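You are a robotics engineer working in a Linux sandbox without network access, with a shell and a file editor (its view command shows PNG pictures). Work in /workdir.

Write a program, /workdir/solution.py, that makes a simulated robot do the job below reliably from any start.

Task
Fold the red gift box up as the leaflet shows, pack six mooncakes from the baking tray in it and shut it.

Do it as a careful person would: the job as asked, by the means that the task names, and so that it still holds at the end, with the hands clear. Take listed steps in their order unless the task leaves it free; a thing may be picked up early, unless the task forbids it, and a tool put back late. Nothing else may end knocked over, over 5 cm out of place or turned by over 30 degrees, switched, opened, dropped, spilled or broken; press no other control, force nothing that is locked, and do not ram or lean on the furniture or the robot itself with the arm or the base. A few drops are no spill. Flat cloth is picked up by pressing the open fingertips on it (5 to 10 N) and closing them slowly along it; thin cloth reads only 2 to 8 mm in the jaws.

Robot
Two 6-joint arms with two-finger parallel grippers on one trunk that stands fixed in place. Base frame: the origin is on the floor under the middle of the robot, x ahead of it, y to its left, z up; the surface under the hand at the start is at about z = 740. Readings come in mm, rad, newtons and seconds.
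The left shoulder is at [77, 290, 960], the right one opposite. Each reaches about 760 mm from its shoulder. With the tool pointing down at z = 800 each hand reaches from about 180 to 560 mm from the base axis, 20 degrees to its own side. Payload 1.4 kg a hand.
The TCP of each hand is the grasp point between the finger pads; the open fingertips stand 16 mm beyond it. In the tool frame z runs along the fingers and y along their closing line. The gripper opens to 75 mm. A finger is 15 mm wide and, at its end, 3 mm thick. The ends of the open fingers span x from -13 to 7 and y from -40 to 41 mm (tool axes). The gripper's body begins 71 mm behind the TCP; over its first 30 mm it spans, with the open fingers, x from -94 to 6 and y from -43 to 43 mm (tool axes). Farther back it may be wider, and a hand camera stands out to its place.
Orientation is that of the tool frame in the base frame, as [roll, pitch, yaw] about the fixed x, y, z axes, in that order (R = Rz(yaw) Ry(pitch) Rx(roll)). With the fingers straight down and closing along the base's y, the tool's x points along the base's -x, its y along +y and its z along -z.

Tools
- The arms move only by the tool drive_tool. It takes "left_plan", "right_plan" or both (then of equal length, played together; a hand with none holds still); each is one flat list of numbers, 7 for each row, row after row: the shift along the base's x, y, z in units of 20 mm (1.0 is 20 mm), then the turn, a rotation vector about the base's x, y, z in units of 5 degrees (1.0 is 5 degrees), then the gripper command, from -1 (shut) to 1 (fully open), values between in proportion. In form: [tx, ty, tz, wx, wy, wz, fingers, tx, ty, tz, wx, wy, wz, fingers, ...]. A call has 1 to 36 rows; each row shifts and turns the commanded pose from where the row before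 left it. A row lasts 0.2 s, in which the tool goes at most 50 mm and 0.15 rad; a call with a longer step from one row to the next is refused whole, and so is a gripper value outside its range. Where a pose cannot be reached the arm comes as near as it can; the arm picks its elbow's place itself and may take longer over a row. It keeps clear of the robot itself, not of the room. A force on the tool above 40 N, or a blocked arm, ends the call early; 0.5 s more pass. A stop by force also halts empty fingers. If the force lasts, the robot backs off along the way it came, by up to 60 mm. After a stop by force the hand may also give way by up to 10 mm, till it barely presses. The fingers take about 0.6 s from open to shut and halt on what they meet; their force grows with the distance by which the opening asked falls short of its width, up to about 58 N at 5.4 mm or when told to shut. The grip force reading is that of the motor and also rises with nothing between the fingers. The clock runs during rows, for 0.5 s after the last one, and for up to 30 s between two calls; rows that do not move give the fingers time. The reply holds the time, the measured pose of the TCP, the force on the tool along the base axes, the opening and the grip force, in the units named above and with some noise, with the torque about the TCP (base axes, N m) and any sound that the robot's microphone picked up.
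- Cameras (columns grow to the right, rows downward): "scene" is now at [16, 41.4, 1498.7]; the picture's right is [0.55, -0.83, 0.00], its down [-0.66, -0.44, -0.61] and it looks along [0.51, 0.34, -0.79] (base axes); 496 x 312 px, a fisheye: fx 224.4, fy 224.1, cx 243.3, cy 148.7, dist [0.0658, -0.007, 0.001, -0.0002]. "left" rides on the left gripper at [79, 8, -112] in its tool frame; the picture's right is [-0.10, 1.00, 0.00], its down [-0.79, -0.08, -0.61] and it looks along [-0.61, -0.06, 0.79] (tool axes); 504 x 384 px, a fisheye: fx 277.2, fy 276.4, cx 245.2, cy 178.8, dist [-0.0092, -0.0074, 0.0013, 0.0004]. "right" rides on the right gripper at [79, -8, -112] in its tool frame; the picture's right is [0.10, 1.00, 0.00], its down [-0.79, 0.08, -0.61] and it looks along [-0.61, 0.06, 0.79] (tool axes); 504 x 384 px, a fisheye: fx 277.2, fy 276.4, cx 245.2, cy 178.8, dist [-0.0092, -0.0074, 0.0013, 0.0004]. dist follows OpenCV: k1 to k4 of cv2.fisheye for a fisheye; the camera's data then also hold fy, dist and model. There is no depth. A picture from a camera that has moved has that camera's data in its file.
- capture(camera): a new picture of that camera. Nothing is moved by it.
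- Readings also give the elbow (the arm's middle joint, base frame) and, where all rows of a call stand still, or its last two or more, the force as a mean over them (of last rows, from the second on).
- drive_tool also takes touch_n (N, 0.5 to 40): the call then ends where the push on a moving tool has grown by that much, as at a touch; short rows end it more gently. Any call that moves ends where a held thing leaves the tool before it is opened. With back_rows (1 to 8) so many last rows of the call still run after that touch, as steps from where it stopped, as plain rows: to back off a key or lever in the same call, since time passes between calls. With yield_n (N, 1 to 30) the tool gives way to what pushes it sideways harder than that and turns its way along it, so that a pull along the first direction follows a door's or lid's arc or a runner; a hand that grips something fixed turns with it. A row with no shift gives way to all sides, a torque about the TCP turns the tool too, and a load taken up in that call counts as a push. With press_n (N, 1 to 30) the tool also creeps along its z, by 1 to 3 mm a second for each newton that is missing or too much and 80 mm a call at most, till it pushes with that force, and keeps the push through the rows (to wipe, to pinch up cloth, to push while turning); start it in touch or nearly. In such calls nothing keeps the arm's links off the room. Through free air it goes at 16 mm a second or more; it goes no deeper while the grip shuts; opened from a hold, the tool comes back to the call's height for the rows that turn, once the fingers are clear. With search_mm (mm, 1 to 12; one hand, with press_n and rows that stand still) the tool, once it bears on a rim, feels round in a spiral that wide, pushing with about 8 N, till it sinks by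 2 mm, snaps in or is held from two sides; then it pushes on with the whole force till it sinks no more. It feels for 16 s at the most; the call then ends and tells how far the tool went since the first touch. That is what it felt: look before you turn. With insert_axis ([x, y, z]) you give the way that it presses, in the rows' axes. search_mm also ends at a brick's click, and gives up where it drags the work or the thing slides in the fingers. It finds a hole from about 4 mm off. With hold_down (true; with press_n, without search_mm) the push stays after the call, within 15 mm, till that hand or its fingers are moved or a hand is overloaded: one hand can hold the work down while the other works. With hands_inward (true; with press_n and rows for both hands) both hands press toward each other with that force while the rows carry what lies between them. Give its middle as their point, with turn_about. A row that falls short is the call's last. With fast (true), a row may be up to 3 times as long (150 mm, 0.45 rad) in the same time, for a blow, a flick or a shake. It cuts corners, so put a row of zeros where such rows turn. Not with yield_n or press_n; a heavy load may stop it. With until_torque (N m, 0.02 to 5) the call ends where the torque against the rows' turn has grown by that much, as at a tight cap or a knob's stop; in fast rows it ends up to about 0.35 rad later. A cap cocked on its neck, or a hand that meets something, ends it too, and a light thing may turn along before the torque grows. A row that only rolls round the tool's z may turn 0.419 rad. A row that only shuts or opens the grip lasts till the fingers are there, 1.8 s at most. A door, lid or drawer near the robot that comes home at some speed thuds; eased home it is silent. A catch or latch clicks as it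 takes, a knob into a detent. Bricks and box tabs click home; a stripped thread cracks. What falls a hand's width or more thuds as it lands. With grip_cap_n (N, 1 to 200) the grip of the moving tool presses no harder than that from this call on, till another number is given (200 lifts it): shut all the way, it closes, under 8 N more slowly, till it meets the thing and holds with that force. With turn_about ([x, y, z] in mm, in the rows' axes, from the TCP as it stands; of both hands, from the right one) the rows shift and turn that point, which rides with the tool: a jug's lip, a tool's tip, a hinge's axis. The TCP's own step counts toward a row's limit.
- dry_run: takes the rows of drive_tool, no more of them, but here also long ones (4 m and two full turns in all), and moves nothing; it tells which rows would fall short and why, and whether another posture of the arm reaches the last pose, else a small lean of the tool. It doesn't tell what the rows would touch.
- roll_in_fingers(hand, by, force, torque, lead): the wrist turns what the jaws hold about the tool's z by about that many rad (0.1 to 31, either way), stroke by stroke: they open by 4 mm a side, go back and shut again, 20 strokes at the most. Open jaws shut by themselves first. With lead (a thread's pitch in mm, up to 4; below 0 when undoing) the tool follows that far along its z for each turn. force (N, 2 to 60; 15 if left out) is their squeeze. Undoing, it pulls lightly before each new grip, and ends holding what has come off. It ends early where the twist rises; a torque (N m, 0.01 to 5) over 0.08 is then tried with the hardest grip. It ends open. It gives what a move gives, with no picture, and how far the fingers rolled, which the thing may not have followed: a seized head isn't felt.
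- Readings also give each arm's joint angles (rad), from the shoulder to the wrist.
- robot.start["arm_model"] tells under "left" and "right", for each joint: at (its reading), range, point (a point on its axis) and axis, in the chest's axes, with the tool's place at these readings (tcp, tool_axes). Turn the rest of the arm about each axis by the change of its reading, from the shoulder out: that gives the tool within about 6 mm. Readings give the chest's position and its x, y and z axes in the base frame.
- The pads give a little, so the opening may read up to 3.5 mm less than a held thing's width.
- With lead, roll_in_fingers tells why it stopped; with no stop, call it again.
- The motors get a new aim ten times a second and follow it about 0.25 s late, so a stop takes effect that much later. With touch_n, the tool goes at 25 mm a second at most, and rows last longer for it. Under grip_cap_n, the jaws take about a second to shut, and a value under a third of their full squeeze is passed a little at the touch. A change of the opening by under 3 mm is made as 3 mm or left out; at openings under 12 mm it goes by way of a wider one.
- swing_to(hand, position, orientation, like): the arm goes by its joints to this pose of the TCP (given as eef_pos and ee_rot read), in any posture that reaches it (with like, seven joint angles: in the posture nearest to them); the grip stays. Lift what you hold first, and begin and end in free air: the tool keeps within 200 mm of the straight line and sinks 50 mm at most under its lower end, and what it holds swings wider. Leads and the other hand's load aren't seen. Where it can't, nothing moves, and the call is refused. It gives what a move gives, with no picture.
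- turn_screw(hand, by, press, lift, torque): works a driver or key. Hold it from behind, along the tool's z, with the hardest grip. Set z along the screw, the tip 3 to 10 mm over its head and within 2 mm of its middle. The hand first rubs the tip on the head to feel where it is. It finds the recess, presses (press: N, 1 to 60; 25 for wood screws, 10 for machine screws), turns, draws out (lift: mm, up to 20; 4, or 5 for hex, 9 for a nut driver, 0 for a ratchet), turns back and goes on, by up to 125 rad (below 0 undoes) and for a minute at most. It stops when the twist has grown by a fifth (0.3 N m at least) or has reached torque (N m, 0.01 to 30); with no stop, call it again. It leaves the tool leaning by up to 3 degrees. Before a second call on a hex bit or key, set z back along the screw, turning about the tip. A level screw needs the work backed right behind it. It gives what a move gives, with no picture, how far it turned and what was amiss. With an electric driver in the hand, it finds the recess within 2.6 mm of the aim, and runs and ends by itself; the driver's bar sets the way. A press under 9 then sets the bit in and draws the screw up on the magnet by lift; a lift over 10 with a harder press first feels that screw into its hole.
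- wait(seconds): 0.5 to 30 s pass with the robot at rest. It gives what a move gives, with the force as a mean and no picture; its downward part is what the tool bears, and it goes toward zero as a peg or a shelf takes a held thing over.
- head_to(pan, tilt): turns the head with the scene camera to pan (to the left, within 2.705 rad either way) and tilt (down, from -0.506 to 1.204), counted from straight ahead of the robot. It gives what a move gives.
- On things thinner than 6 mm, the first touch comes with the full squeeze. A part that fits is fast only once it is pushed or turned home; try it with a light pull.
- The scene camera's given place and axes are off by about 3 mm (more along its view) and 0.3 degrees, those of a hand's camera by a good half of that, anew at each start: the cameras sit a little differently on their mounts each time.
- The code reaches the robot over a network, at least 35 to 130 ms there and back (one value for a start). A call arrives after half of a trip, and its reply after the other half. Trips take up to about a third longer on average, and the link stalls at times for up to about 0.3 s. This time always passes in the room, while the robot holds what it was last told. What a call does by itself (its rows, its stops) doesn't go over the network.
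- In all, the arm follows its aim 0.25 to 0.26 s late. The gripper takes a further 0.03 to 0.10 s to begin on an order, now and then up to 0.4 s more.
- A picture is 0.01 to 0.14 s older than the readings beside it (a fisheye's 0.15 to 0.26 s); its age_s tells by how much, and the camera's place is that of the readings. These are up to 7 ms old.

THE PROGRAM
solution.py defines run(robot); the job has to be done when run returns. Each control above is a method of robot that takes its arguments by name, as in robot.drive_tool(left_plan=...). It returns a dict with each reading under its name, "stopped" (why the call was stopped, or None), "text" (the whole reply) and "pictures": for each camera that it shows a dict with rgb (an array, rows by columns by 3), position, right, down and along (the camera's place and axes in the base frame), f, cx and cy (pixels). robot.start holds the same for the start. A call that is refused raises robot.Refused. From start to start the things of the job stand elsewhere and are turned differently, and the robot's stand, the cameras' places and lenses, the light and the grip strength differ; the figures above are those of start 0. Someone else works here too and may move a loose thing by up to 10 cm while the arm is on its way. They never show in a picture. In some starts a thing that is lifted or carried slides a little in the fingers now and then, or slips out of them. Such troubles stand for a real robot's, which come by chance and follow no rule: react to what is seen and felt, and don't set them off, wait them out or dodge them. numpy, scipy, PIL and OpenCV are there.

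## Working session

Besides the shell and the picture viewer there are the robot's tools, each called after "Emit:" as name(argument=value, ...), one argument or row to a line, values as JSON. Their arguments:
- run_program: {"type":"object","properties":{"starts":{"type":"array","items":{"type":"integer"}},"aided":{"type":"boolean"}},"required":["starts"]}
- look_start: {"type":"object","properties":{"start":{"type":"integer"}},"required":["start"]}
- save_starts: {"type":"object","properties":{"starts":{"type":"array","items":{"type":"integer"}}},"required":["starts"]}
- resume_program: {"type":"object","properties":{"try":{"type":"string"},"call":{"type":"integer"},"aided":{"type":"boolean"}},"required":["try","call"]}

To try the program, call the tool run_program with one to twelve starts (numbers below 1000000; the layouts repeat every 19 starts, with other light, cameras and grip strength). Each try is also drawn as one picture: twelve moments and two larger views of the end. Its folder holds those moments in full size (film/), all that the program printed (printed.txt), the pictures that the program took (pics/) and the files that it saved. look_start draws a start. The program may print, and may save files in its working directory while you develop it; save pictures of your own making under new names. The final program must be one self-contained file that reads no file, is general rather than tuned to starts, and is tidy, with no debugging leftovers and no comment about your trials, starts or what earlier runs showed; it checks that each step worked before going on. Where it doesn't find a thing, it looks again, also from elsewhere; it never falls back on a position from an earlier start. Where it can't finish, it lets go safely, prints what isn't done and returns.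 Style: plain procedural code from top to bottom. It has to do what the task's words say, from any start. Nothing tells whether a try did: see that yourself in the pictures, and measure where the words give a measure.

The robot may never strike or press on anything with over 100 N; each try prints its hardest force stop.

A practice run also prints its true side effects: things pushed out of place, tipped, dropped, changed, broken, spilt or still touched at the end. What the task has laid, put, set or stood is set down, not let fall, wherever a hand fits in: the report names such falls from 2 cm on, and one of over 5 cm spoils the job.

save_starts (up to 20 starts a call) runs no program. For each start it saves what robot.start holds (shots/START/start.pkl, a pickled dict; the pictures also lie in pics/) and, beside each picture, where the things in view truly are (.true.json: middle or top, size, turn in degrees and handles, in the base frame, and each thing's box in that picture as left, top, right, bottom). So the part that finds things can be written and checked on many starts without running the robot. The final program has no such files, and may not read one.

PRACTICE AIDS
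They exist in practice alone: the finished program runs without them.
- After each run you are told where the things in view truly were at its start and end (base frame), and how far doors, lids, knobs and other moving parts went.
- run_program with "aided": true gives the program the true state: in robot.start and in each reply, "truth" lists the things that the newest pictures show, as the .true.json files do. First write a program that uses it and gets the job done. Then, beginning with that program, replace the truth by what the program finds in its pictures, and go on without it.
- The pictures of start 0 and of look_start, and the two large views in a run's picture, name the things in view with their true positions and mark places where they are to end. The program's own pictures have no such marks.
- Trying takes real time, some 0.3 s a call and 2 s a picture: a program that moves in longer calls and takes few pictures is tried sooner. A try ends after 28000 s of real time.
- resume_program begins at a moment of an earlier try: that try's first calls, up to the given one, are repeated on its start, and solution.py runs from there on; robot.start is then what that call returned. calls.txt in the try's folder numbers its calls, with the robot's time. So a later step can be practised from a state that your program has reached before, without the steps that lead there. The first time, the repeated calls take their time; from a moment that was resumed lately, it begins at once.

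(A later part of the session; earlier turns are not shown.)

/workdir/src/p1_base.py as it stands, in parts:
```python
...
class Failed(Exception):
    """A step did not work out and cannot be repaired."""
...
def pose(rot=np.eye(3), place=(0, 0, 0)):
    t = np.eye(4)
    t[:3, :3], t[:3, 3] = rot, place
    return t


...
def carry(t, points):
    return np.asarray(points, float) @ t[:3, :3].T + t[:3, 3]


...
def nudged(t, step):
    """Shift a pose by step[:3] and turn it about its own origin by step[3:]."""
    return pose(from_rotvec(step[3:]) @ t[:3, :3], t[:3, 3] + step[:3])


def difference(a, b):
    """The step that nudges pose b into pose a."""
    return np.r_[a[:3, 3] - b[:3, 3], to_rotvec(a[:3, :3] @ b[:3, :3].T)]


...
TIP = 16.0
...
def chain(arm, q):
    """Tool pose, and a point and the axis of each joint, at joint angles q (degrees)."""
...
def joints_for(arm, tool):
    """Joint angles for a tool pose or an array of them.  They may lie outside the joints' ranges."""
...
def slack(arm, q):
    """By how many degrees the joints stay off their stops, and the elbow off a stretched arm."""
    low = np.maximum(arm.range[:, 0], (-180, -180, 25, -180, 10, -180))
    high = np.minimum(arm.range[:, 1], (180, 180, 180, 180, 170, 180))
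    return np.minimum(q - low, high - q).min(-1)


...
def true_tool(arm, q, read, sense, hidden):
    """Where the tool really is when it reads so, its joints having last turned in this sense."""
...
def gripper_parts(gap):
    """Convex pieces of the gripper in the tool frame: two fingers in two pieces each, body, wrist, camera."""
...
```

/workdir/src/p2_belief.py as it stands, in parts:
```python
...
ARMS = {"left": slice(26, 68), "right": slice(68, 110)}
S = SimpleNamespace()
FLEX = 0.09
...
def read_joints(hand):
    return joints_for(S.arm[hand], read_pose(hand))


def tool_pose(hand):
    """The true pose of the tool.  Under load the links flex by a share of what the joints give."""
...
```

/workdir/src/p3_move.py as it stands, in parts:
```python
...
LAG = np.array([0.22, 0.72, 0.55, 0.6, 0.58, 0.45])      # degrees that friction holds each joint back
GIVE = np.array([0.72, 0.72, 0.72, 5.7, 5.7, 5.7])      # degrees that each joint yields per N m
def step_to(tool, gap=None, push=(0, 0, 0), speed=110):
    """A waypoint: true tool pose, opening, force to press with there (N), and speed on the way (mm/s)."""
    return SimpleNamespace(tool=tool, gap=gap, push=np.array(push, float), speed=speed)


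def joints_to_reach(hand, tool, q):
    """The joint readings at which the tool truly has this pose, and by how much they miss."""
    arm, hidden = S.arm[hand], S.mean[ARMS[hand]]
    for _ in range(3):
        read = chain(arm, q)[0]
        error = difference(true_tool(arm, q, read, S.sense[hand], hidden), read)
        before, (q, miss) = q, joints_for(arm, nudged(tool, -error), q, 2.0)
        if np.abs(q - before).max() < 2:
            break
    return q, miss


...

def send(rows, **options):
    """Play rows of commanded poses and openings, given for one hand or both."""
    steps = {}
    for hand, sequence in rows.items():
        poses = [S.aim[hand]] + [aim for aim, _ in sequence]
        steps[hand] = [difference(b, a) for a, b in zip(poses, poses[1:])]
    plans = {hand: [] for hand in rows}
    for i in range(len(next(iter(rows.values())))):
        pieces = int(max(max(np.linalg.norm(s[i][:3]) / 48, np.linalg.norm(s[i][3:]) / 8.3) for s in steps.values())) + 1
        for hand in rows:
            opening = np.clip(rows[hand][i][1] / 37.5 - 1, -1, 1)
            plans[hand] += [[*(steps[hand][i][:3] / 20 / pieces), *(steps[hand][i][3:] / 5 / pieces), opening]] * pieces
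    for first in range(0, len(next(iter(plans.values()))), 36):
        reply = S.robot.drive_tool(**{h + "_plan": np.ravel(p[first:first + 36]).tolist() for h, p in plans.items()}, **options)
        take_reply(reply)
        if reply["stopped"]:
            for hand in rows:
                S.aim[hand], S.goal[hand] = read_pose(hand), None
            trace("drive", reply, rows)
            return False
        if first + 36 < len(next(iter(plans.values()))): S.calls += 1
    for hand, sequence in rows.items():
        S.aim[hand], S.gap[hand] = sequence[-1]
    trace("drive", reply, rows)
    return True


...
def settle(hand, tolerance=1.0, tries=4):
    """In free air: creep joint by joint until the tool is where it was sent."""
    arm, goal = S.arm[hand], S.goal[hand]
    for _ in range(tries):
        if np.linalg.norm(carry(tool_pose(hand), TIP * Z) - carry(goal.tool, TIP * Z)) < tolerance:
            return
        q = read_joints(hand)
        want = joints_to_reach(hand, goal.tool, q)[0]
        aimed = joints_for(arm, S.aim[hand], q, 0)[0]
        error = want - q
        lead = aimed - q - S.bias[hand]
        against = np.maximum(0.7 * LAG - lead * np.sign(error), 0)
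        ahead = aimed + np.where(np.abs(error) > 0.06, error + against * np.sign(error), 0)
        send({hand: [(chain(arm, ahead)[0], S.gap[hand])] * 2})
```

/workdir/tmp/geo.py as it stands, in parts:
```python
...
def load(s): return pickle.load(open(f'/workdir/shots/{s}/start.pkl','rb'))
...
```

```bash
cd /workdir; cat src/p4_vision.py src/dev.py src/xc.py
```

```text
# ---------------------------------------------------------------- seeing

def project(view, points):
    """Pixels of base-frame points in a fisheye picture."""
    q = (np.asarray(points, float) - view.pose[:3, 3]) @ view.pose[:3, :3]
    r = np.hypot(q[..., 0], q[..., 1]) + 1e-9
    a = np.arctan2(r, q[..., 2])
    d = a * np.polyval([*view.dist[::-1], 1], np.minimum(a, 1.6) ** 2) / r
    return view.centre + view.focal * q[..., :2] * d[..., None]


def rays(view, pixels):
    p = (np.asarray(pixels, float) - view.centre) / view.focal
    d = np.linalg.norm(p, axis=-1) + 1e-9
    a = d
    for _ in range(8):
        a = d / np.polyval([*view.dist[::-1], 1], a ** 2)
    return np.concatenate([p * (np.sin(a) / d)[..., None], np.cos(a)[..., None]], -1) @ view.pose[:3, :3].T


def on_level(view, pixels, z):
    r = rays(view, pixels)
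    return view.pose[:3, 3] + r * ((z - view.pose[2, 3]) / np.minimum(r[..., 2], -1e-3))[..., None]


def camera_pose(view, mean):
    """Where the camera truly stood, under these values of the belief."""
    if view.name == "scene":
        return view.given @ nudged(np.eye(4), mean[HEAD])
    hidden = mean[ARMS[view.name]]
    tool = true_tool(S.arm[view.name], view.q, view.read, view.sense, hidden)
    return tool @ inverse(view.read) @ view.given @ nudged(np.eye(4), hidden[SEAT])


def fill_hull(mask, view, corners):
    """Mark in a mask what a convex body covers."""
    t = np.linspace(0, 1, 5)[:, None, None, None]
    points = (corners[:, None] * t + corners[None] * (1 - t)).reshape(-1, 3)
    points = points[unit(points - view.pose[:3, 3]) @ view.pose[:3, 2] > 0.1]
    if len(points) > 3:
        cv2.fillConvexPoly(mask, cv2.convexHull(project(view, points).round().astype(np.int32)), 1)


def robot_mask(view):
    """The pixels that the robot itself may cover, and the lens's black corners."""
    mask = np.zeros(view.rgb.shape[:2], np.uint8)
    cube = np.array([(x, y, z) for x in (-1, 1) for y in (-1, 1) for z in (-1, 1)])
    for hand in HANDS:
        tool, parts = tool_pose(hand), gripper_parts(S.now[hand + "_finger_gap"])
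        for part in parts[:-1] if hand == view.name else parts:
            fill_hull(mask, view, carry(tool, part))
        if hand != view.name:
            points = chain(S.arm[hand], read_joints(hand))[1]
                fill_hull(mask, view, np.vstack([a + 36 * cube, b + 36 * cube]))
    if view.name == "scene":
        for y in range(-350, 400, 100):
            fill_hull(mask, view, cube * (75, 50, 25) + (60, y, 830))
    black = (cv2.blur(view.rgb.max(2), (3, 3)) < 10).astype(np.uint8)
    return cv2.dilate(mask | black, np.ones((5, 5) if view.name == "scene" else (9, 9), np.uint8)) > 0


def take_picture(name):
    """A picture with its camera's pose, a map of how red each pixel is, and the robot's mask."""
    reply = S.robot.capture(camera=name)
    shot = reply["pictures"][name]
    axes = Rotation.from_matrix(np.transpose([shot["right"], shot["down"], shot["along"]])).as_matrix()
    view = SimpleNamespace(name=name, rgb=np.asarray(shot["rgb"]), given=pose(axes, shot["position"]), dist=shot["dist"],
                           focal=np.array([shot["f"], shot["fy"]]), centre=np.array([shot["cx"], shot["cy"]]))
    if name != "scene":
        view.q, view.read, view.sense = read_joints(name), read_pose(name), S.sense[name].copy()
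    view.pose = camera_pose(view, S.mean)
    view.smooth = gaussian_filter(view.rgb.astype(np.float32), (0.6, 0.6, 0))
    view.hidden = robot_mask(view)
    r, g, b = np.moveaxis(view.smooth, 2, 0)
    view.red = (r - g > 0.38 * r) & (r - g > 12) & (g - b < 0.5 * (r - g))
    trace("picture", reply, view)
    return view


def edge_samples():
    """Points along the cut edges of the blank and its slots: panel, place and outward direction."""
    samples = []
    for index, panel in enumerate(PANELS.values()):
        outline = panel.outline
        for a, b in zip(outline, np.roll(outline, -1, 0)):
            length, along = np.linalg.norm(b - a), unit(b - a)
            for s in np.linspace(3, length - 3, int(length / 5)) if length > 8 else ():
                samples.append((index, *(a + s * along), -along[1], along[0]))
    samples = np.array(samples)
    return samples[:, 0].astype(int), samples[:, 1:3], samples[:, 3:5]


EDGE_PANEL, EDGE_PLACE, EDGE_OUT = edge_samples()


def placed_panels(box, angles):
    """The pose of each panel in the base frame, as one array."""
    return box_pose(box) @ np.array(list(panel_poses(dict(zip(CREASES, angles))).values()))


def box_silhouette(view, panels):
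    """The box as it would look: for each pixel (at twice the resolution) whether card covers it."""
    mask = np.zeros(np.multiply(view.rgb.shape[:2], 2), np.uint8)
    t = np.linspace(0, 1, 8, endpoint=False)[None, :, None]
    for place, panel in zip(panels, PANELS.values()):
        rim = (panel.outline[:, None] * (1 - t) + np.roll(panel.outline, -1, 0)[:, None] * t).reshape(-1, 2)
        for z in (0, CARD / 2, CARD):
            pixels = project(view, carry(place, np.c_[rim, np.full(len(rim), z)]))
            cv2.fillPoly(mask, [np.round(32 * pixels + 8).astype(np.int32)], 1, shift=4)
    return mask


def at_pixels(image, pixels, order=0, outside=0):
    return map_coordinates(image, [pixels[..., 1], pixels[..., 0]], order=order, cval=outside)


def outline_points(view, panels):
    """The edge samples that lie on the box's outline in this view: panel, place in it, pixel, outward normal."""
    places = panels[EDGE_PANEL]

    def pixel(flat, z):
        local = np.c_[flat, np.broadcast_to(z, len(flat))]
        return project(view, np.einsum("nij,nj->ni", places[:, :3, :3], local) + places[:, :3, 3])
    middle = pixel(EDGE_PLACE, CARD / 2)
    along = pixel(EDGE_PLACE + EDGE_OUT[:, ::-1] * (1, -1), CARD / 2) - middle
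    normal = unit(along[:, ::-1] * (1, -1))
    normal *= np.sign(((pixel(EDGE_PLACE + EDGE_OUT, CARD / 2) - middle) * normal).sum(1))[:, None]
    z = np.where(((pixel(EDGE_PLACE, CARD) - middle) * normal).sum(1) > 0, CARD, 0)
    pixels = pixel(EDGE_PLACE, z)
    card = box_silhouette(view, panels)
    good = np.linalg.norm(along, axis=1) > 0.08
    for s, covered in ((-1.5, 1), (1.5, 0), (3.5, 0)):
        good &= (at_pixels(card, 2 * (pixels + s * normal) + 0.5, outside=2) == covered)
        good &= at_pixels(view.hidden.view(np.uint8), pixels + s * normal, outside=1) == 0
    return EDGE_PANEL[good], np.c_[EDGE_PLACE, z][good], pixels[good], normal[good]


def find_edges(view, pixels, normals, reach):
    """Along each normal, the nearest place within reach where red card ends: offset, and whether found."""
    s = np.arange(-np.ceil(reach.max()) - 3, np.ceil(reach.max()) + 3.1, 0.5)
    line = pixels[:, None] + s[None, :, None] * normals[:, None]
    r, g, b = (at_pixels(view.smooth[..., i], line, 1, np.nan) for i in range(3))
    red, hidden = r - g, at_pixels(view.hidden.view(np.uint8), line, outside=1) > 0
    share = red / (r + 8)
    ends = (share[:, :-10] > 0.36) & (g - b < 0.5 * red)[:, :-10] & (red[:, 10:] < 0.45 * red[:, :-10]) & (share[:, 10:] < 0.27)
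    ends &= ~hidden[:, 10:] & ~hidden[:, :-10] & (np.abs(s[5:-5]) <= reach[:, None])
    score = np.where(ends, np.nan_to_num(red[:, 4:-6] - red[:, 6:-4]) / (1 + (s[5:-5] / reach[:, None]) ** 2), 0)
    best = score.argmax(1)
    window = red[np.arange(len(best))[:, None], best[:, None] + np.arange(11)]
    inside = (window - window[:, -1:]) / (window[:, :1] - window[:, -1:] + 1e-6)
    offset = s[best] - 0.25 + 0.5 * np.clip(inside, -0.2, 1.2).sum(1)
    return np.nan_to_num(offset), (score.max(1) > 0) & np.isfinite(offset)


def fit_box(view):
    """Fit camera pose, box pose and creases to the box's outline in a picture, starting from the belief."""
    view.pose = start = camera_pose(view, S.mean)
    link = np.zeros((26, 110))
    link[6:, :20] = np.eye(20)
    for i in np.arange(110)[HEAD if view.name == "scene" else ARMS[view.name]]:
        link[:6, i] = difference(camera_pose(view, S.mean + 0.1 * np.eye(110)[i]), start) / 0.1
    prior = link @ S.cov @ link.T + 1e-6 * np.eye(26)
    firm, spread, y = np.linalg.inv(prior), prior, np.zeros(26)

    def place(y):
        view.pose = nudged(start, y[:6])
        return placed_panels(S.mean[BOX] + y[6:12], S.mean[BENDS] + y[12:])
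    for shrink in (1, 0.7, 0.5, 0.35, 0.2, 0.1, 0, 0):
        panel, local, pixels, normals = outline_points(view, place(y))
        if len(panel) < 12:
            view.pose = start
            return None
        jac = np.empty((len(panel), 26))
        for i in range(26):
            places = place(y + 0.05 * np.eye(26)[i])[panel]
            moved = project(view, np.einsum("nij,nj->ni", places[:, :3, :3], local) + places[:, :3, 3])
            jac[:, i] = ((moved - pixels) * normals).sum(1) / 0.05
        doubt = np.sqrt(np.einsum("ni,ij,nj->n", jac, spread + shrink ** 2 * prior, jac))
        reach = np.clip(2.5 * doubt, 2.5, 40)
        offset, found = find_edges(view, pixels, normals, reach)
        step = np.zeros(26)
        for scale in (1, 0.5, 0.25, 0.15):
            weight = found / (1 + ((offset - jac @ step) / np.maximum(scale * reach, 0.5)) ** 2) ** 2
            information = (jac.T * weight) @ jac
            spread = np.linalg.inv(firm + information)
            step = spread @ (jac.T @ (weight * offset) - firm @ y)
        y = y + step
    place(y)
    agree = found & (np.abs(offset - jac @ step) < 1.2)
    return SimpleNamespace(y=y, gain=S.cov @ link.T @ firm, shrink=prior - spread, agree=agree, panel=panel,
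                           pixels=pixels, surprise=y @ firm @ y)


def accept(fit):
    S.mean = S.mean + fit.gain @ fit.y
    S.cov = S.cov - fit.gain @ fit.shrink @ fit.gain.T
    S.cov = (S.cov + S.cov.T) / 2


def finger_rims(gap):
    """Points on the outline of both fingers as their own camera sees it (tool frame), and the way along it."""
    rims = []
    for s in (1, -1):
        corners = np.array([(6, 22, -50), (6, 7, -13), (6, 1.7, TIP), (6, 0, TIP), (-6, 0, TIP), (-28, 0, -13)])
        corners = (corners + (0, gap / 2, 0)) * (1, s, 1)
        for i, count in ((0, 6), (1, 12), (4, 12)):
            a, b = corners[i], corners[i + 1]
            rims += [(a + t * (b - a), s * unit(b - a)) for t in np.linspace(0.15, 0.85, count)]
    return np.array(rims)[:, 0], np.array(rims)[:, 1]


def fit_fingers(view):
    """Learn how the camera sits on its hand from the fingers' outline against the red card."""
    index = np.arange(110)[ARMS[view.name]][SEAT]
    points, along = finger_rims(S.now[view.name + "_finger_gap"])
    prior, y, mount = S.cov[np.ix_(index, index)], np.zeros(6), inverse(view.read) @ view.given

    def pixels(y, points):
        lens = SimpleNamespace(**{**vars(view), "pose": mount @ nudged(np.eye(4), S.mean[index] + y)})
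        return project(lens, points)
    bare = SimpleNamespace(smooth=view.smooth, hidden=np.zeros_like(view.hidden))
    for reach in (9, 5, 2.5):
        here = pixels(y, points)
        inward = unit((pixels(y, points + along) - here)[:, ::-1] * (1, -1))
        offset, found = find_edges(bare, here, inward, np.full(len(here), reach))
        jac = np.transpose([((pixels(y + 0.05 * e, points) - here) * inward).sum(1) / 0.05 for e in np.eye(6)])
        weight = found / (1 + (2 * offset / reach) ** 2) ** 2
        spread = np.linalg.inv(np.linalg.inv(prior) + (jac.T * weight) @ jac)
        y = y + spread @ (jac.T @ (weight * offset) - np.linalg.solve(prior, y))
    trace("fingers", offset, found)
    if found.sum() > 15:
        accept(SimpleNamespace(y=y, gain=S.cov[:, index] @ np.linalg.inv(prior), shrink=prior - spread))


def search_box(view):
    """Find the box anywhere on the table, with its creases as believed, by the red area it covers."""
    small = view.red[::2, ::2].astype(np.float32) - 0.5
    small[view.hidden[::2, ::2]] = 0
    points = []
    for place, panel in zip(panel_poses(bends()).values(), PANELS.values()):
        low, high = panel.outline.min(0), panel.outline.max(0)
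        grid = np.mgrid[low[0] + 4:high[0]:16, low[1] + 4:high[1]:16].reshape(2, -1).T
        grid = grid[[cv2.pointPolygonTest(panel.outline.astype(np.float32), tuple(p), False) > 0 for p in grid]]
        points.append(carry(place, np.c_[grid, np.zeros(len(grid))]))
    points = np.vstack(points)
    best = (-np.inf, None)
    places = np.mgrid[150:640:12, -150:480:12].reshape(2, -1).T
    for yaw in range(-60, 110, 5):
        cloud = points @ turn(Z, yaw).T + TABLE * Z
        score = at_pixels(small, project(view, cloud[None] + np.c_[places, 0 * places[:, 0]][:, None]) / 2).sum(1)
        best = max(best, (score.max(), (*places[score.argmax()], yaw)))
    for index, value, spread in zip((0, 1, 5), best[1], (10, 10, 4)):
        forget(index, value, spread)
    return best[0] / len(points)


def look(name):
    """Take a picture and learn from it.  Returns the share of the box's outline that was where the fit has it."""
    view = take_picture(name)
    if name != "scene" and S.now[name + "_finger_gap"] > 70:
        fit_fingers(view)
    fit = fit_box(view)
    trace("fit", fit, view)
    if fit is None:
        return 0.0
    if fit.agree.mean() > 0.5:
        accept(fit)
    return fit.agree.mean()


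# ---------------------------------------------------------------- development only
import pickle, os
np.set_printoptions(precision=1, suppress=True, linewidth=220)
LOG = open('log.txt', 'w')
TRUE_NAMES = {'front wall': 'front', 'wall top': 'top', 'inner wall': 'inner', 'back wall': 'back', 'lid': 'lid', 'left lid wing': 'left wing', 'right lid wing': 'right wing'}
def log(*a):
    print(*a, file=LOG, flush=True)
def truth(reply=None):
    out = {}
    for t in (reply or S.last).get('truth', []):
        n = t['name']
        if n == 'red gift box': out['box'] = (*t['centre'], t['yaw'] + 90, t['tilt'])
        elif n.startswith('red gift box ') and 'now' in t:
            n = n[13:]; n = TRUE_NAMES.get(n, n)
            out[n if n in CREASES else 'flap'] = t['now']
    return out
def short(n): return ''.join(w[0] for w in n.split()) if ' ' in n else n
def tstr():
    t = truth()
    return ' '.join(f"{short(k)}={np.round(v).astype(int)}" for k, v in t.items() if k == 'box' or abs(v) >= 0.5)
S.calls = 0; S.shots = 0
def trace(kind, a, b):
    if kind == 'drive':
        S.calls += 1; S.last = a; B = inverse(box_pose())
        for h in b:
            tip = carry(B @ tool_pose(h), TIP * Z); g = S.goal[h]
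            e = tip - carry(B @ g.tool, TIP * Z) if g else 0
            log(f"#{S.calls} t={a['time']:.0f} {h[0]} tip", tip, 'e', e, 'F', B[:3, :3] @ a[h + '_contact_force'], 'gap', a[h + '_finger_gap'], a[h + '_grip_force'], a['stopped'] or '', '|', tstr(), [l for l in a['text'].split('\n') if 'sound' in l or 'heard' in l or 'short' in l or 'click' in l] or '')
    elif kind == 'picture':
        S.calls += 1; S.last = a
    elif kind == 'fit':
        fit, view = a, b; S.shots += 1
        im = cv2.resize(view.rgb[:, :, ::-1], None, fx=2, fy=2, interpolation=cv2.INTER_CUBIC)
        cs, _ = cv2.findContours(view.hidden.astype(np.uint8), cv2.RETR_LIST, cv2.CHAIN_APPROX_NONE)
        cv2.drawContours(im, [c * 2 for c in cs], -1, (200, 100, 0), 1)
        if fit is not None:
            for p, ok in zip(fit.pixels, fit.agree): cv2.circle(im, tuple(np.round(2 * p + .5).astype(int)), 1, (0, 255, 0) if ok else (0, 255, 255), -1)
            log(f"#{S.calls} look {view.name} n={len(fit.agree)} ok={fit.agree.mean():.2f} chi={fit.surprise:.0f} box", (S.mean[BOX] + fit.y[6:12])[[0, 1, 5]], 'cam', fit.y[:6], ' '.join(f'{short(k)}={v:.0f}' for k, v in zip(CREASES, S.mean[BENDS] + fit.y[12:]) if abs(v) > 1), '|', tstr())
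        cv2.putText(im, f'#{S.calls}', (5, 25), 0, .8, (0, 255, 255), 2)
        cv2.imwrite(f'v{S.calls:03d}_{view.name}.jpg', im)
def save_state(name):
    pickle.dump({k: v for k, v in vars(S).items() if k != 'robot'}, open(f'state_{name}.pkl', 'wb')); log('STATE', name, 'after call', S.calls)
def load_state(robot, path):
    vars(S).update(pickle.load(open(path, 'rb'))); S.robot = robot
def hand_rot(hand, place, lean, spin=0, roll=0):
    d = np.asarray(place)[:2] - S.arm[hand].points[0][:2]
    return turn(Z, np.degrees(np.arctan2(d[1], d[0]))) @ turn(Y, -lean) @ turn(X, roll) @ turn(Z, spin) @ DOWN
def calibrate(robot):
    begin(robot)
    move({'left': [step_to(pose(hand_rot('left', (280, 400), 0), (280, 400, 1020)), 75)], 'right': [step_to(pose(hand_rot('right', (300, -300), 0), (300, -300, 1020)), 75)]})
    take_reply(robot.head_to(pan=0.35, tilt=1.1)); S.calls += 1
    view = take_picture('scene'); log('search', search_box(view), S.mean[BOX])
    fit = fit_box(view); trace('fit', fit, view); accept(fit)
    for hand, views in [('left', [(0, 0, 130, 5, 0, 0), (-30, 20, 80, 15, 45, 10), (0, 0, 60, 15, -35, -15)]), ('right', [(-30, -60, 130, 20, 0, 0), (-30, -50, 80, 35, -50, 10), (-30, -50, 60, 30, 30, -15)])]:
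        for u, v, z, lean, spin, roll in views:
            p = carry(box_pose(), (u, v, z))
            go(hand, step_to(pose(hand_rot(hand, p, lean, spin, roll), p), 75), step_to(pose(hand_rot(hand, p, lean, spin, roll), p), 75))
            look(hand)
        if hand == 'left': go('left', step_to(pose(hand_rot('left', (280, 400), 0), (280, 400, 950)), 75))
    go('right', step_to(pose(hand_rot('right', (300, -200), 0), (300, -200, 900)), 75))
    look('scene')
    log(list(truth()))
    save_state('cal')
def W(tip, R, gap=None, push=(0, 0, 0), speed=60, finger=0, x=0):
    """waypoint in the box frame; the point is the tip of finger +1/-1 (or the middle)"""
    B = box_pose(); tip = np.array(tip, float)
    return step_to(B @ pose(R, tip - R @ (x, finger * (gap or 0) / 2, TIP)), gap, B[:3, :3] @ np.array(push, float), speed)
def RR(yaw=0, pitch=0, roll=0):
    """tool leaning: yaw about z, then fingers pointing forward by pitch, and to the left by roll"""
    return turn(Z, yaw) @ turn(X, roll) @ turn(Y, -pitch) @ DOWN
def true_box():
    t = truth()
    if 'box' in t:
        log('true box', t['box'], 'est', S.mean[BOX][[0, 1, 5]])
        if np.hypot(*(S.mean[:2] - t['box'][:2])) > 3 or abs(S.mean[5] - t['box'][3]) > 1.2: S.mean[[0, 1, 5]] = t['box'][0], t['box'][1], t['box'][3]
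def sync():
    t = truth()
    S.mean[[0, 1, 5]] = t['box'][0], t['box'][1], t['box'][3]
def peek(cam='scene'):
    S.last = S.robot.capture(camera=cam); S.calls += 1; log('peek', tstr())
def pause(s=1):
    take_reply(S.robot.wait(seconds=s)); S.calls += 1; S.last = S.now; log('wait', tstr())
def frame(u, v, yaw): return pose(turn(Z, yaw), (u, v, 0))
def LR(roll=0, pitch=0, flip=0): return turn(X, roll) @ turn(Y, pitch) @ turn(Z, flip) @ DOWN
def LW(F, p, R, gap, finger, push=(0, 0, 0), speed=70, cmd=None):
    """p: pad tip of the finger on the local +y (finger=1) or -y side"""
    B = box_pose() @ F; s = finger * np.sign(R[1, 1])
    return step_to(B @ pose(R, np.array(p, float) - R @ (0, s * gap / 2, TIP)), gap if cmd is None else cmd, B[:3, :3] @ np.array(push, float), speed)
def D(a): return np.array([0, -np.cos(np.radians(a)), np.sin(np.radians(a))])
def N(a): return D(a + 90)
def hold(h, u, v, R, f=22):
    go(h, W((u, v, 110), R, 0, speed=160), W((u, v, 8), R, 0, speed=100), W((u, v, 3), R, 0, (0, 0, -f)))
def release(h):
    t = tool_pose(h)
    go(h, step_to(S.goal[h].tool), step_to(shifted(t, 110 * Z)))
def park(h):
    p = (280, 400, 950) if h == 'left' else (300, -250, 950)
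    go(h, step_to(pose(hand_rot(h, p, 0), p), speed=200))
def lift(h, F, L, R, top, f=6):
    o = 1.5 * Z; g = 45
    go(h, LW(F, (0, -L - 11, 90), R, g, -1, speed=160), LW(F, (0, -L - 11, 6), R, g, -1, speed=100), LW(F, (0, -L - 11, 0), R, g, -1, (0, 0, -3)),
       LW(F, (0, -L, 0), R, g, -1, (0, 2, -4), 25), LW(F, (0, -L, 0), R, g, -1, (0, f, -4), 40))
    go(h, *[LW(F, o + L * D(a) - 1.5 * N(a), R, g, -1, -f * D(a) + (a > 0) * (1 + a / 30) * N(a) * 50 / L) for a in np.linspace(0, top, 5)])
def side(h, F, R):
    lift(h, F, 49.7, R, 60); o = 1.5 * Z; g = 45
    go(h, LW(F, o + 58 * D(55), R, g, -1), LW(F, o + 60 * D(30), R, g, -1), LW(F, (0, -58, 4), R, g, -1), LW(F, (0, -45, 4), R, g, -1))
    path = [LW(F, o + 49.7 * D(a) + 19 * R[:, 2], R, g, -1, -3 * D(a) * (a < 55) + (a - 20) / 25 * N(a)) for a in (28, 45, 60, 75)]
    path += [LW(F, o + 32 * D(a) - 3 * N(a), R, g, -1, a / 22 * N(a)) for a in (95, 115, 130, 145)]
    go(h, *path)
    go(h, LW(F, o + 32 * D(145) - 3 * N(145), R, g, -1, 11 * N(145)))
    pause(12)
    go(h, *[LW(F, o + 32 * D(a) - 3 * N(a), R, g, -1) for a in (120, 95, 70)], LW(F, (0, -22, 90), R, g, -1))
def ear(h, F, R, sx):
    """local x along the side's crease, the hinge at the origin, the ear pointing to sx"""
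    def B(a, r, g=60, push=0, **k):
        d = np.array([sx * np.cos(np.radians(a)), np.sin(np.radians(a)), 0]); n = np.array([-sx * d[1], sx * d[0], 0])
        return LW(F, r * d - 8 * n + 25 * Z, R, g, 1, push * n, **k)
    go(h, LW(F, (sx * 38, -22, 100), R, 40, 1, speed=160), LW(F, (sx * 38, -22, 25), R, 40, 1))
    go(h, *[B(a, 38, push=a / 80) for a in (10, 40, 70, 100, 130)])
    go(h, LW(F, (-sx * 32, 14, 22), R, 16, 1))
    go(h, LW(F, (-sx * 32, 30, 22), R, 45, 1), LW(F, (-sx * 20, 50, 22), R, 70, 1))
    go(h, LW(F, (-sx * 20, 50, 100), R, 70, 1))
def mark(name): save_state(name)
```

```bash
cd /workdir; cat src/build.sh; cat src/x5.py; ls start0/pics shots/0 shots/0/pics; ls runs; ls tmp | head -80
```

```text
#!/bin/bash
cd /workdir/src; cat p1_base.py p2_belief.py p3_move.py p4_vision.py $( ls p[5-8]_*.py 2>/dev/null ) dev.py "$@" > ../solution.py; python3 -m py_compile ../solution.py
def run(robot):
    begin(robot); rng = np.random.default_rng(1); out = []
    def rows(h, poses):
        p = [S.aim[h]] + poses
        return np.ravel([[*(d[:3] / 20), *(d[3:] / 5), 0 if h == 'right' else 1] for d in (difference(b, a) for a, b in zip(p, p[1:]))]).tolist()
    def rot(h, p):
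        a = rng.uniform(0, 360)
        return turn(np.array([np.cos(np.radians(a)), np.sin(np.radians(a)), 0]), rng.uniform(0, 45)) @ hand_rot(h, p, 0, rng.uniform(-100, 100))
    while len(out) < 130:
        both = len(out) >= 70
        if not both:
            z = rng.uniform(756, 900); y = rng.uniform(-20, 450)
            a = np.array([330, y + rng.uniform(-50, 50), z]); b = np.array([90, y, z]); R = rot('left', (200, y))
            P = {'left': [pose(R, a + t * (b - a)) for t in np.linspace(0, 1, 36)]}
        else:
            c = np.array([rng.uniform(330, 400), rng.uniform(40, 140), 756]); d = rng.uniform(30, 150)
            a = c + 230 * np.array([np.cos(np.radians(d)), np.sin(np.radians(d)), 0]) + (0, 0, rng.uniform(0, 60)); b = np.r_[c[:2], a[2]]; R = rot('left', c)
            P = {'left': [pose(R, a + t * (b - a)) for t in np.linspace(0, 1, 36)], 'right': [pose(rot('right', c), c)] * 36}
        ok = np.all([slack(S.arm[h], joints_for(S.arm[h], np.array(p))) > 3 for h, p in P.items()], 0)
        n = 36 if ok.all() else ok.argmin()
        if n < 24: continue
        P = {h: p[:n] for h, p in P.items()}
        try: r = robot.dry_run(**{h + '_plan': rows(h, p) for h, p in P.items()})
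        except robot.Refused as e: r = {'text': 'REFUSED ' + str(e)}
        out.append((P, r['text']))
    pickle.dump((out, S.arm, S.aim), open('/workdir/tmp/dry.pkl', 'wb'))
    for i in (0, 1, 2, 70, 71): log(out[i][1][:500])
shots/0:
pics
start.pkl

shots/0/pics:
000_left.json
000_left.png
000_left.true.json
000_right.json
000_right.png
000_right.true.json
000_scene.json
000_scene.png
000_scene.true.json

start0/pics:
000_left.json
000_left.png
000_right.json
000_right.png
000_scene.json
000_scene.png
002_start0
003_start0
004_start0
005_start0
006_start0
006_start3
007_start3
008_start3
009_start3
010_start3
011_start3
012_start3
013_start3
014_start3
015_start3
016_start3
017_start3
018_start3
019_start3
020_start3
021_start3
a.png
ba.py
ba2.py
cal.py
cal2.py
cal_006_start0.pkl
cal_006_start3.pkl
cs.pkl
dry.pkl
geo.py
kin.py
log.txt
m_left.png
m_right.png
m_scene.png
mini.py
mont.py
ortho.png
s0_left.png
s0_right.png
s0_scene.png
t1.py
```

View /workdir/start0/pics/000_scene.png

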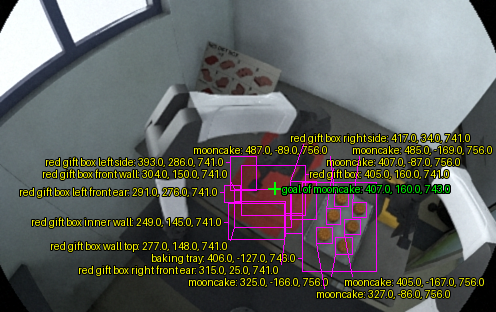

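```bash
cd /workdir/tmp; cat > dry1.py <<'E'
import pickle,re,sys
exec(open('/workdir/src/p1_base.py').read())
np.set_printoptions(precision=0,suppress=True,linewidth=200)
out,arm,aim=pickle.load(open('dry.pkl','rb'))
for i,(P,t) in enumerate(out[:70]):
    m=re.findall(r'row (\d+): ([^;)]*)',t)
    m=[(int(a),b) for a,b in m if int(a)>2]
    n=len(P['left'])
    k=m[0][0]-1 if m else n-1
    T=P['left'][k]; q=joints_for(arm['left'],T)
    parts=gripper_parts(75)
    allp=[carry(T,p) for p in parts]
    j=np.argmin([p[:,0].min() for p in allp]); p=allp[j][allp[j][:,0].argmin()]
    pts=chain(arm['left'],q)[1]
    if i<70: print(i,'HIT' if m else 'ok ',m[0][1][19:] if m else '',T[:3,3],'part',j,p,'cam',carry(T,(81,0,-117)),'j5',pts[4],'j4',pts[3])
print(out[0][1][:700])
E
python3 dry1.py | cut -c1-170
```

```text
0 HIT the robot's body [207. 409. 830.] part 6 [ 99. 355. 948.] cam [126. 348. 929.] j5 [233. 390. 999.] j4 [ 221.  384. 1071.]
1 HIT the robot's body [186. 174. 875.] part 6 [104. 148. 988.] cam [ 132.  147. 1004.] j5 [237.  63. 996.] j4 [ 260.   33. 1059.]
2 HIT the robot's body [165. 344. 803.] part 6 [ 70. 376. 904.] cam [ 88. 356. 922.] j5 [214. 361. 967.] j4 [ 219.  363. 1041.]
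3 HIT the robot's body [193. 114. 785.] part 6 [148.  74. 914.] cam [180.  69. 920.] j5 [284. 154. 926.] j4 [301. 143. 997.]
4 HIT the robot's body [179. 322. 894.] part 1 [109. 403. 972.] cam [ 211.  246. 1010.] j5 [ 190.  369. 1060.] j4 [ 198.  373. 1133.]
5 HIT the robot's body [200.  40. 830.] part 6 [ 50.  17. 903.] cam [ 80.   3. 897.] j5 [160.  42. 998.] j4 [ 157.   50. 1071.]
6 HIT the robot's body [220. 226. 762.] part 6 [152. 132. 842.] cam [182. 122. 850.] j5 [284. 180. 915.] j4 [309. 167. 983.]
7 HIT the robot's body [165. 113. 841.] part 6 [ 63. 151. 969.] cam [ 82. 164. 945.] j5 [205. 175. 997.] j4 [ 190.  189. 1068.]
8 HIT the robot's body [234. 376. 777.] part 1 [164. 373. 838.] cam [211. 291. 889.] j5 [213. 414. 944.] j4 [ 205.  408. 1017.]
9 HIT the robot's body [241.  41. 784.] part 6 [118.  68. 895.] cam [151.  65. 891.] j5 [178. -66. 903.] j4 [185. -87. 973.]
10 HIT the robot's body [275.  -5. 795.] part 5 [106. -46. 926.] cam [230.  85. 896.] j5 [162. -28. 923.] j4 [154.  -4. 993.]
11 HIT the robot's body [193. 294. 787.] part 6 [ 89. 276. 918.] cam [110. 296. 903.] j5 [232. 266. 952.] j4 [ 231.  266. 1026.]
12 HIT the robot's body [138. 180. 885.] part 6 [ 58.  85. 953.] cam [ 87.  73. 963.] j5 [ 184.  124. 1041.] j4 [ 203.   96. 1106.]
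13 HIT the robot's body [131.  15. 876.] part 3 [ 72. -77. 950.] cam [177.  77. 996.] j5 [ 164.  -53. 1030.] j4 [ 168.  -68. 1103.]
14 HIT the robot's body [200.  59. 856.] part 3 [140.  35. 923.] cam [180. 112. 986.] j5 [ 212.  -16. 1010.] j4 [ 218.  -29. 1082.]
15 HIT the robot's body [159. 286. 881.] part 2 [117. 276. 882.] cam [170. 388. 980.] j5 [ 232.  283. 1036.] j4 [ 257.  280. 1106.]
16 ok   [ 90.  94. 899.] part 6 [   0.   59. 1003.] cam [  20.   77. 1022.] j5 [ 149.   62. 1058.] j4 [ 154.   48. 1130.]
17 HIT the robot's body [200.  35. 856.] part 3 [156.  47. 920.] cam [197. 156. 931.] j5 [ 256.   70. 1015.] j4 [ 246.   81. 1088.]
18 HIT the robot's body [172. 382. 840.] part 6 [102. 427. 955.] cam [124. 409. 972.] j5 [258. 420. 985.] j4 [ 279.  433. 1054.]
19 HIT the robot's body [193.  66. 772.] part 6 [130. 127. 883.] cam [160. 133. 893.] j5 [262.  52. 929.] j4 [ 265.   48. 1003.]
20 HIT the robot's body [186. 356. 896.] part 5 [  52.  421. 1054.] cam [ 147.  273. 1005.] j5 [ 103.  395. 1042.] j4 [  96.  379. 1114.]
21 HIT the robot's body [207. 195. 855.] part 3 [125. 132. 938.] cam [228. 291. 957.] j5 [ 197.  180. 1026.] j4 [ 192.  185. 1100.]
22 HIT the robot's body [227. 337. 829.] part 6 [100. 394. 924.] cam [133. 395. 919.] j5 [187. 295. 991.] j4 [ 157.  296. 1059.]
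23 HIT the robot's body [ 90. 169. 895.] part 6 [ -20.  177. 1022.] cam [   0.  157. 1005.] j5 [ 120.  162. 1064.] j4 [ 121.  161. 1138.]
24 HIT the robot's body [248. 147. 783.] part 6 [138.  65. 882.] cam [170.  67. 871.] j5 [232. 153. 954.] j4 [ 227.  157. 1028.]
25 HIT the robot's body [200. 307. 846.] part 1 [155. 374. 904.] cam [235. 239. 966.] j5 [ 246.  369. 1000.] j4 [ 267.  377. 1070.]
26 HIT the robot's body [152. 451. 785.] part 6 [ 98. 472. 914.] cam [128. 463. 925.] j5 [250. 515. 910.] j4 [274. 542. 975.]
27 HIT the robot's body [213. 192. 811.] part 3 [156. 233. 871.] cam [193. 329. 842.] j5 [231. 276. 960.] j4 [ 224.  277. 1034.]
28 HIT the robot's body [200. 175. 864.] part 3 [139. 167. 933.] cam [182. 253. 981.] j5 [ 208.  130. 1030.] j4 [ 208.  130. 1104.]
29 ok   [ 90. 103. 900.] part 6 [-46. 181. 961.] cam [-15. 185. 950.] j5 [  63.  166. 1058.] j4 [  62.  203. 1122.]
30 HIT the robot's body [193. 317. 808.] part 6 [102. 350. 912.] cam [125. 336. 932.] j5 [252. 370. 961.] j4 [ 264.  374. 1034.]
31 HIT the robot's body [186.  87. 774.] part 6 [135. 175. 873.] cam [165. 187. 873.] j5 [284. 134. 908.] j4 [287. 132. 981.]
32 HIT the robot's body [261. 435. 767.] part 6 [153. 348. 861.] cam [185. 355. 856.] j5 [211. 465. 929.] j4 [195. 447. 999.]
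33 HIT the robot's body [200.  76. 761.] part 6 [ 97.  58. 893.] cam [124.  47. 878.] j5 [228. 117. 925.] j4 [222. 124. 999.]
34 HIT the robot's body [255. 195. 778.] part 3 [161. 120. 833.] cam [248. 279. 893.] j5 [210. 160. 940.] j4 [ 200.  169. 1013.]
35 HIT the robot's body [200.  48. 763.] part 6 [ 94.  61. 893.] cam [121.  46. 881.] j5 [224. 127. 914.] j4 [208. 143. 984.]
36 HIT the robot's body [207. 363. 893.] part 5 [  73.  273. 1018.] cam [114. 393. 997.] j5 [ 129.  260. 1007.] j4 [ 106.  273. 1076.]
37 HIT the robot's body [234. 125. 773.] part 3 [158.  48. 848.] cam [227. 224. 875.] j5 [211. 109. 943.] j4 [ 201.  121. 1015.]
38 HIT the robot's body [282.  45. 798.] part 5 [129.  94. 944.] cam [309. 112. 920.] j5 [182.  71. 935.] j4 [ 167.   98. 1002.]
39 HIT the robot's body [213. 284. 818.] part 3 [153. 284. 888.] cam [205. 366. 934.] j5 [221. 243. 985.] j4 [ 221.  243. 1059.]
40 HIT the robot's body [275. 172. 787.] part 3 [155. 142. 834.] cam [314. 203. 920.] j5 [216. 113. 938.] j4 [ 218.  111. 1012.]
41 HIT the robot's body [275. 149. 775.] part 3 [157. 101. 809.] cam [295. 183. 912.] j5 [211.  79. 918.] j4 [214.  75. 992.]
42 HIT the robot's body [152. 263. 889.] part 3 [101. 190. 935.] cam [ 185.  309. 1020.] j5 [ 187.  175. 1033.] j4 [ 206.  157. 1102.]
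43 HIT the robot's body [207. 289. 853.] part 1 [138. 374. 927.] cam [215. 203. 965.] j5 [ 204.  325. 1021.] j4 [ 204.  325. 1095.]
44 HIT the robot's body [186. 419. 849.] part 6 [ 81. 440. 979.] cam [107. 453. 962.] j5 [ 217.  400. 1017.] j4 [ 215.  398. 1091.]
45 HIT the robot's body [193. 241. 796.] part 6 [ 93. 267. 893.] cam [113. 291. 903.] j5 [237. 289. 955.] j4 [ 235.  289. 1029.]
46 ok   [ 90. 195. 895.] part 6 [   3.  186. 1007.] cam [  29.  194. 1024.] j5 [ 147.  132. 1045.] j4 [ 157.  112. 1115.]
47 HIT the robot's body [207.  93. 845.] part 6 [ 94.  73. 969.] cam [123.  86. 961.] j5 [215. -10. 983.] j4 [ 227.  -34. 1052.]
48 HIT the robot's body [255.  17. 809.] part 3 [144.  16. 880.] cam [325.  53. 927.] j5 [220. -15. 974.] j4 [ 221.  -18. 1048.]
49 HIT the robot's body [193. 264. 795.] part 6 [133. 212. 912.] cam [163. 209. 923.] j5 [259. 299. 950.] j4 [ 276.  299. 1022.]
50 HIT the robot's body [186.  52. 863.] part 6 [ 78.  83. 989.] cam [107.  92. 975.] j5 [ 201.   14. 1031.] j4 [ 201.   14. 1105.]
51 HIT the robot's body [227.  94. 784.] part 6 [139. 196. 885.] cam [167. 192. 869.] j5 [248. 125. 952.] j4 [ 232.  139. 1023.]
52 HIT the robot's body [213. 335. 787.] part 6 [ 88. 307. 895.] cam [114. 325. 889.] j5 [220. 262. 943.] j4 [ 210.  264. 1016.]
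53 HIT the robot's body [186.  17. 876.] part 6 [ 26.  23. 927.] cam [ 56.  35. 932.] j5 [ 116.  -51. 1017.] j4 [ 118.  -66. 1090.]
54 HIT the robot's body [268. 183. 779.] part 6 [142. 192. 890.] cam [164. 210. 872.] j5 [275. 214. 948.] j4 [ 256.  222. 1019.]
55 HIT the robot's body [207. 148. 785.] part 6 [127. 103. 893.] cam [155. 101. 909.] j5 [244. 194. 947.] j4 [ 244.  194. 1021.]
56 HIT the robot's body [261. 196. 784.] part 3 [159. 145. 850.] cam [280. 287. 893.] j5 [222. 181. 951.] j4 [ 210.  189. 1024.]
57 HIT the robot's body [207. 275. 825.] part 6 [121. 288. 969.] cam [149. 296. 953.] j5 [232. 192. 973.] j4 [ 242.  186. 1046.]
58 HIT the robot's body [193. 120. 849.] part 6 [136. 168. 969.] cam [166. 171. 979.] j5 [ 263.   81. 1001.] j4 [ 274.   69. 1073.]
59 HIT the robot's body [207. 168. 814.] part 3 [133. 134. 918.] cam [313. 195. 904.] j5 [242. 102. 969.] j4 [ 264.   78. 1035.]
60 HIT the robot's body [309. 124. 769.] part 5 [119. 127. 873.] cam [291. 180. 899.] j5 [176. 115. 877.] j4 [158. 144. 943.]
61 HIT the robot's body [207. 183. 854.] part 6 [ 86. 231. 961.] cam [116. 237. 950.] j5 [ 202.  167. 1025.] j4 [ 191.  178. 1098.]
62 HIT the robot's body [207. 166. 794.] part 6 [159. 227. 912.] cam [189. 221. 923.] j5 [258. 108. 948.] j4 [ 269.   97. 1020.]
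63 HIT the robot's body [207. 363. 824.] part 6 [ 90. 470. 881.] cam [121. 467. 870.] j5 [197. 440. 977.] j4 [ 213.  456. 1048.]
64 HIT the robot's body [220. 237. 859.] part 5 [130. 118. 997.] cam [161. 242. 989.] j5 [181. 111. 969.] j4 [ 195.   89. 1038.]
65 HIT the robot's body [220. 392. 780.] part 6 [ 90. 394. 887.] cam [115. 376. 874.] j5 [222. 398. 952.] j4 [ 208.  390. 1024.]
66 HIT the robot's body [179. 397. 836.] part 6 [135. 352. 963.] cam [163. 334. 962.] j5 [293. 366. 961.] j4 [ 321.  374. 1029.]
67 HIT the robot's body [255. 416. 797.] part 5 [ 94. 518. 903.] cam [178. 355. 900.] j5 [142. 485. 909.] j4 [137. 473. 981.]
68 HIT the robot's body [193. 333. 858.] part 0 [151. 341. 862.] cam [223. 266. 980.] j5 [284. 384. 995.] j4 [ 316.  396. 1060.]
69 HIT the robot's body [165. 418. 884.] part 6 [ 86. 366. 989.] cam [114. 352. 999.] j5 [ 232.  400. 1041.] j4 [ 234.  401. 1115.]
left hand would fall short: row 19, 20, 21, 22, 23, 24, 25, 26, 27, 28, 29, 30, 31, 32, 33, 34, 35, 36 (row 19: the arm would meet the robot's body; short by 3.0 mm and 0
```

```bash
cd /workdir/src; python3 - <<'E'
s=open('p3_move.py').read()
a=s.index('def joints_to_reach'); b=s.index('def send')
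s=s[:a]+'''def joints_to_reach(hand, tool):
    """The joint readings at which the tool truly has this pose."""
    arm, hidden = S.arm[hand], S.mean[ARMS[hand]]
    q = joints_for(arm, tool)
    for _ in range(2):
        read = chain(arm, q)[0]
        q = joints_for(arm, nudged(tool, difference(read, true_tool(arm, q, read, S.sense[hand], hidden))))
    return q


def aim_for(hand, q, sense, push):
    """The pose to command so that the soft arm comes to rest at q, pressing with this force."""
    arm = S.arm[hand]
    tool, points, axes = chain(arm, q)
    torque = np.cross(axes, carry(tool, TIP * Z) - points) @ push / 1000
    return within_range(arm, q + LAG * sense + (1 + FLEX) * GIVE * torque)


def within_range(arm, q):
    return chain(arm, np.clip(q, np.maximum(arm.range[:, 0] + 1.2, (-180, -180, 17, -180, -180, -180)), arm.range[:, 1] - 1.2))[0]


def rows_through(hand, waypoints, counts):
    """Commanded poses and openings, one for each row, along the waypoints."""
    last = S.goal[hand] or step_to(tool_pose(hand))
    q, sense, gap, rows = read_joints(hand), S.sense[hand].copy(), S.gap[hand], []
    for point, count in zip(waypoints, counts):
        step, gap_end = difference(point.tool, last.tool), gap if point.gap is None else point.gap
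        for t in np.arange(1, count + 1) / count:
            before, q = q, joints_to_reach(hand, nudged(last.tool, t * step))
            if slack(S.arm[hand], q) < -6:
                raise Failed(f"the {hand} hand cannot reach {np.round(point.tool[:3, 3])} {q}")
            sense = np.clip(sense + (q - before) / 0.15, -1, 1)
            rows.append((aim_for(hand, q, sense, last.push + t * (point.push - last.push)), gap + t * (gap_end - gap)))
        last, gap = point, gap_end
    return rows


'''+s[b:]
s=s.replace('''        if reply["stopped"]:
            for hand''','''        if reply["stopped"] or "out of reach" in reply["text"]:
            for hand''')
s=s.replace('''        want = joints_to_reach(hand, goal.tool, q)[0]
        aimed = joints_for(arm, S.aim[hand], q, 0)[0]
        error = want - q
        lead = aimed - q - S.bias[hand]
''','''        aimed = joints_for(arm, S.aim[hand])
        error = joints_to_reach(hand, goal.tool) - q
        lead = aimed - q
''').replace("send({hand: [(chain(arm, ahead)[0], S.gap[hand])] * 2})","send({hand: [(within_range(arm, ahead), S.gap[hand])] * 2})")
open('p3_move.py','w').write(s)
E
cat x3.py x4.py; cat x2.py; cat ../tmp/mont.py; ls ../runs/020_start3 ../runs/020_start3/film | head -40
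```

```text
def arc(a, r, off=0):
    d = np.array([0, -np.cos(np.radians(a)), np.sin(np.radians(a))]); n = np.array([0, d[2], -d[1]])
    return np.array([0, -101.5, 1.5]) + r * d - off * n, d, n
def run(robot):
    load_state(robot, '/workdir/runs/008_start3/state_cal.pkl')
    R = RR(-20, 0, -20)
    go('left', W((0, 60, 60), R, 0, speed=120), W((0, 60, 5), R, 0), W((0, 60, 3), R, 0, (0, 0, -25)))
    h = 'right'
    R = RR(0, 10, 3)
    go(h, W((0, -160, 60), R, 75, speed=120, finger=-1), W((0, -160, 6), R, 75, finger=-1), W((0, -160, 0), R, 75, (0, 0, -3), finger=-1))
    go(h, W((0, -151.2, 0), R, 75, (0, 3, -4), 20, finger=-1), W((0, -151.2, 0), R, 75, (0, 10, -4), 60, finger=-1))
    go(h, *[W(arc(a, 49.7, 1.5)[0], R, 75, -10 * arc(a, 1)[1] + (min(a / 22, 1) * 3 + 2 * (a > 0)) * arc(a, 1)[2], 60, finger=-1) for a in (0, 10, 20, 35, 50, 60)])
    go(h, W(arc(55, 60, 10)[0], R, 75, finger=-1), W((0, -175, 40), R, 75, finger=-1))
    if truth()['right side'] < 8: return
    R = RR(0, 10, 35)
    go(h, W((0, -165, 20), R, 0), W((0, -165, 4), R, 0), W((0, -140, 3), R, 0))
    for top, hold in [(132, 0), (132, 10), (132, 30), (132, 60), (132, 120)]:
        rest = truth()['right side']
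        go(h, *[W(arc(a, 33, 4)[0], R, 0, np.clip((a - rest - 15) / 12, 0, 7) * arc(a, 42)[2], 90) for a in np.linspace(30, top, 9)])
        for _ in range(0, hold, 30): pause(min(hold, 30))
        go(h, *[W(arc(a, 33, 4)[0], R, 0, speed=90) for a in np.linspace(top - 20, 25, 6)])
    go(h, W((0, -160, 20), R, 0))
    pause(30)
def run(robot):
    load_state(robot, '/workdir/runs/008_start3/state_cal.pkl')
    hold('left', 0, 70, RR(-20, 0, -25))
    F = frame(0, -101.5, 0); h = 'right'; L = 49.7; o = 1.5 * Z; g = 75
    for roll, pitch, f in [(3, -10, 10), (3, -10, 5), (10, -10, 10), (-2, -10, 5), (3, -30, 10), (3, -30, 5), (3, 0, 5), (20, -10, 10)]:
        R = LR(roll, pitch); z = 6 * abs(np.sin(np.radians(pitch)))
        log('--', roll, pitch, f)
        go(h, LW(F, (0, -L - 9, 25), R, g, -1, speed=160), LW(F, (0, -L - 9, 6), R, g, -1, speed=100), LW(F, (0, -L - 9, z), R, g, -1, (0, 0, -2)),
           LW(F, (0, -L, z), R, g, -1, (0, 2, -2), 25), LW(F, (0, -L, z), R, g, -1, (0, f, -2), 40))
        go(h, *[LW(F, o + z * Z + L * D(a) - 1.5 * N(a), R, g, -1, -f * D(0) + (a > 0) * 1.5 * Z) for a in (0, 6, 12)])
        go(h, LW(F, (0, -L - 9, 25), R, g, -1))
def run(robot):
    calibrate(robot)
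    R = RR(-20, 0, 0)
    go('left', W((0, 30, 60), R, 0, speed=120), W((0, 30, 5), R, 0), W((0, 30, 3), R, 0, (0, 0, -8)))
    R = RR(0, 10, 35)
    go('right', W((0, -162, 60), R, 0, speed=120), W((0, -162, 6), R, 0)); settle('right')
    go('right', W((0, -162, 1), R, 0, (0, 0, -1.5)))
    go('right', W((0, -151, 1), R, 0, (0, 3, -1.5), 20))
    for a in [4, 8, 14, 20, 30, 40, 50, 60]:
        d = np.array([0, -np.cos(np.radians(a)), np.sin(np.radians(a))]); n = np.array([0, d[2], -d[1]])
        go('right', W(np.array([0, -101.5, 1.5]) + 49.7 * d, R, 0, -3 * d + .5 * n, 20))
    robot.capture(camera='right')
    go('right', W((0, -180, 60), R, 0))
    take_reply(robot.wait(seconds=3)); S.last = S.now; log(tstr())
import pickle,sys,numpy as np,cv2
def load(s): return pickle.load(open(f'/workdir/shots/{s}/start.pkl','rb'))
for cam in ['scene','left','right']:
    ims=[]
    for s in range(19):
        im=load(s)['pictures'][cam]['rgb'][:,:,::-1].copy()
        cv2.putText(im,str(s),(5,25),0,0.8,(0,255,255),2)
        ims.append(cv2.resize(im,(496,312 if cam=='scene' else 378)))
    ims.append(ims[0]*0)
    cv2.imwrite(f'/workdir/tmp/m_{cam}.png',np.vstack([np.hstack(ims[i*4:i*4+4]) for i in range(5)]))
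d=load(0)
for cam in ['scene','left','right']:
    cv2.imwrite(f'/workdir/tmp/s0_{cam}.png',cv2.resize(d['pictures'][cam]['rgb'][:,:,::-1],None,fx=3,fy=3,interpolation=cv2.INTER_CUBIC))
../runs/020_start3:
calls.txt
film
film.png
log.txt
pics
printed.txt
solution.py

../runs/020_start3/film:
00_39s.png
01_39s.png
02_39s.png
03_46s.png
04_52s.png
05_57s.png
06_57s.png
07_64s.png
08_69s.png
09_75s.png
10_75s.png
11_80s.png
```

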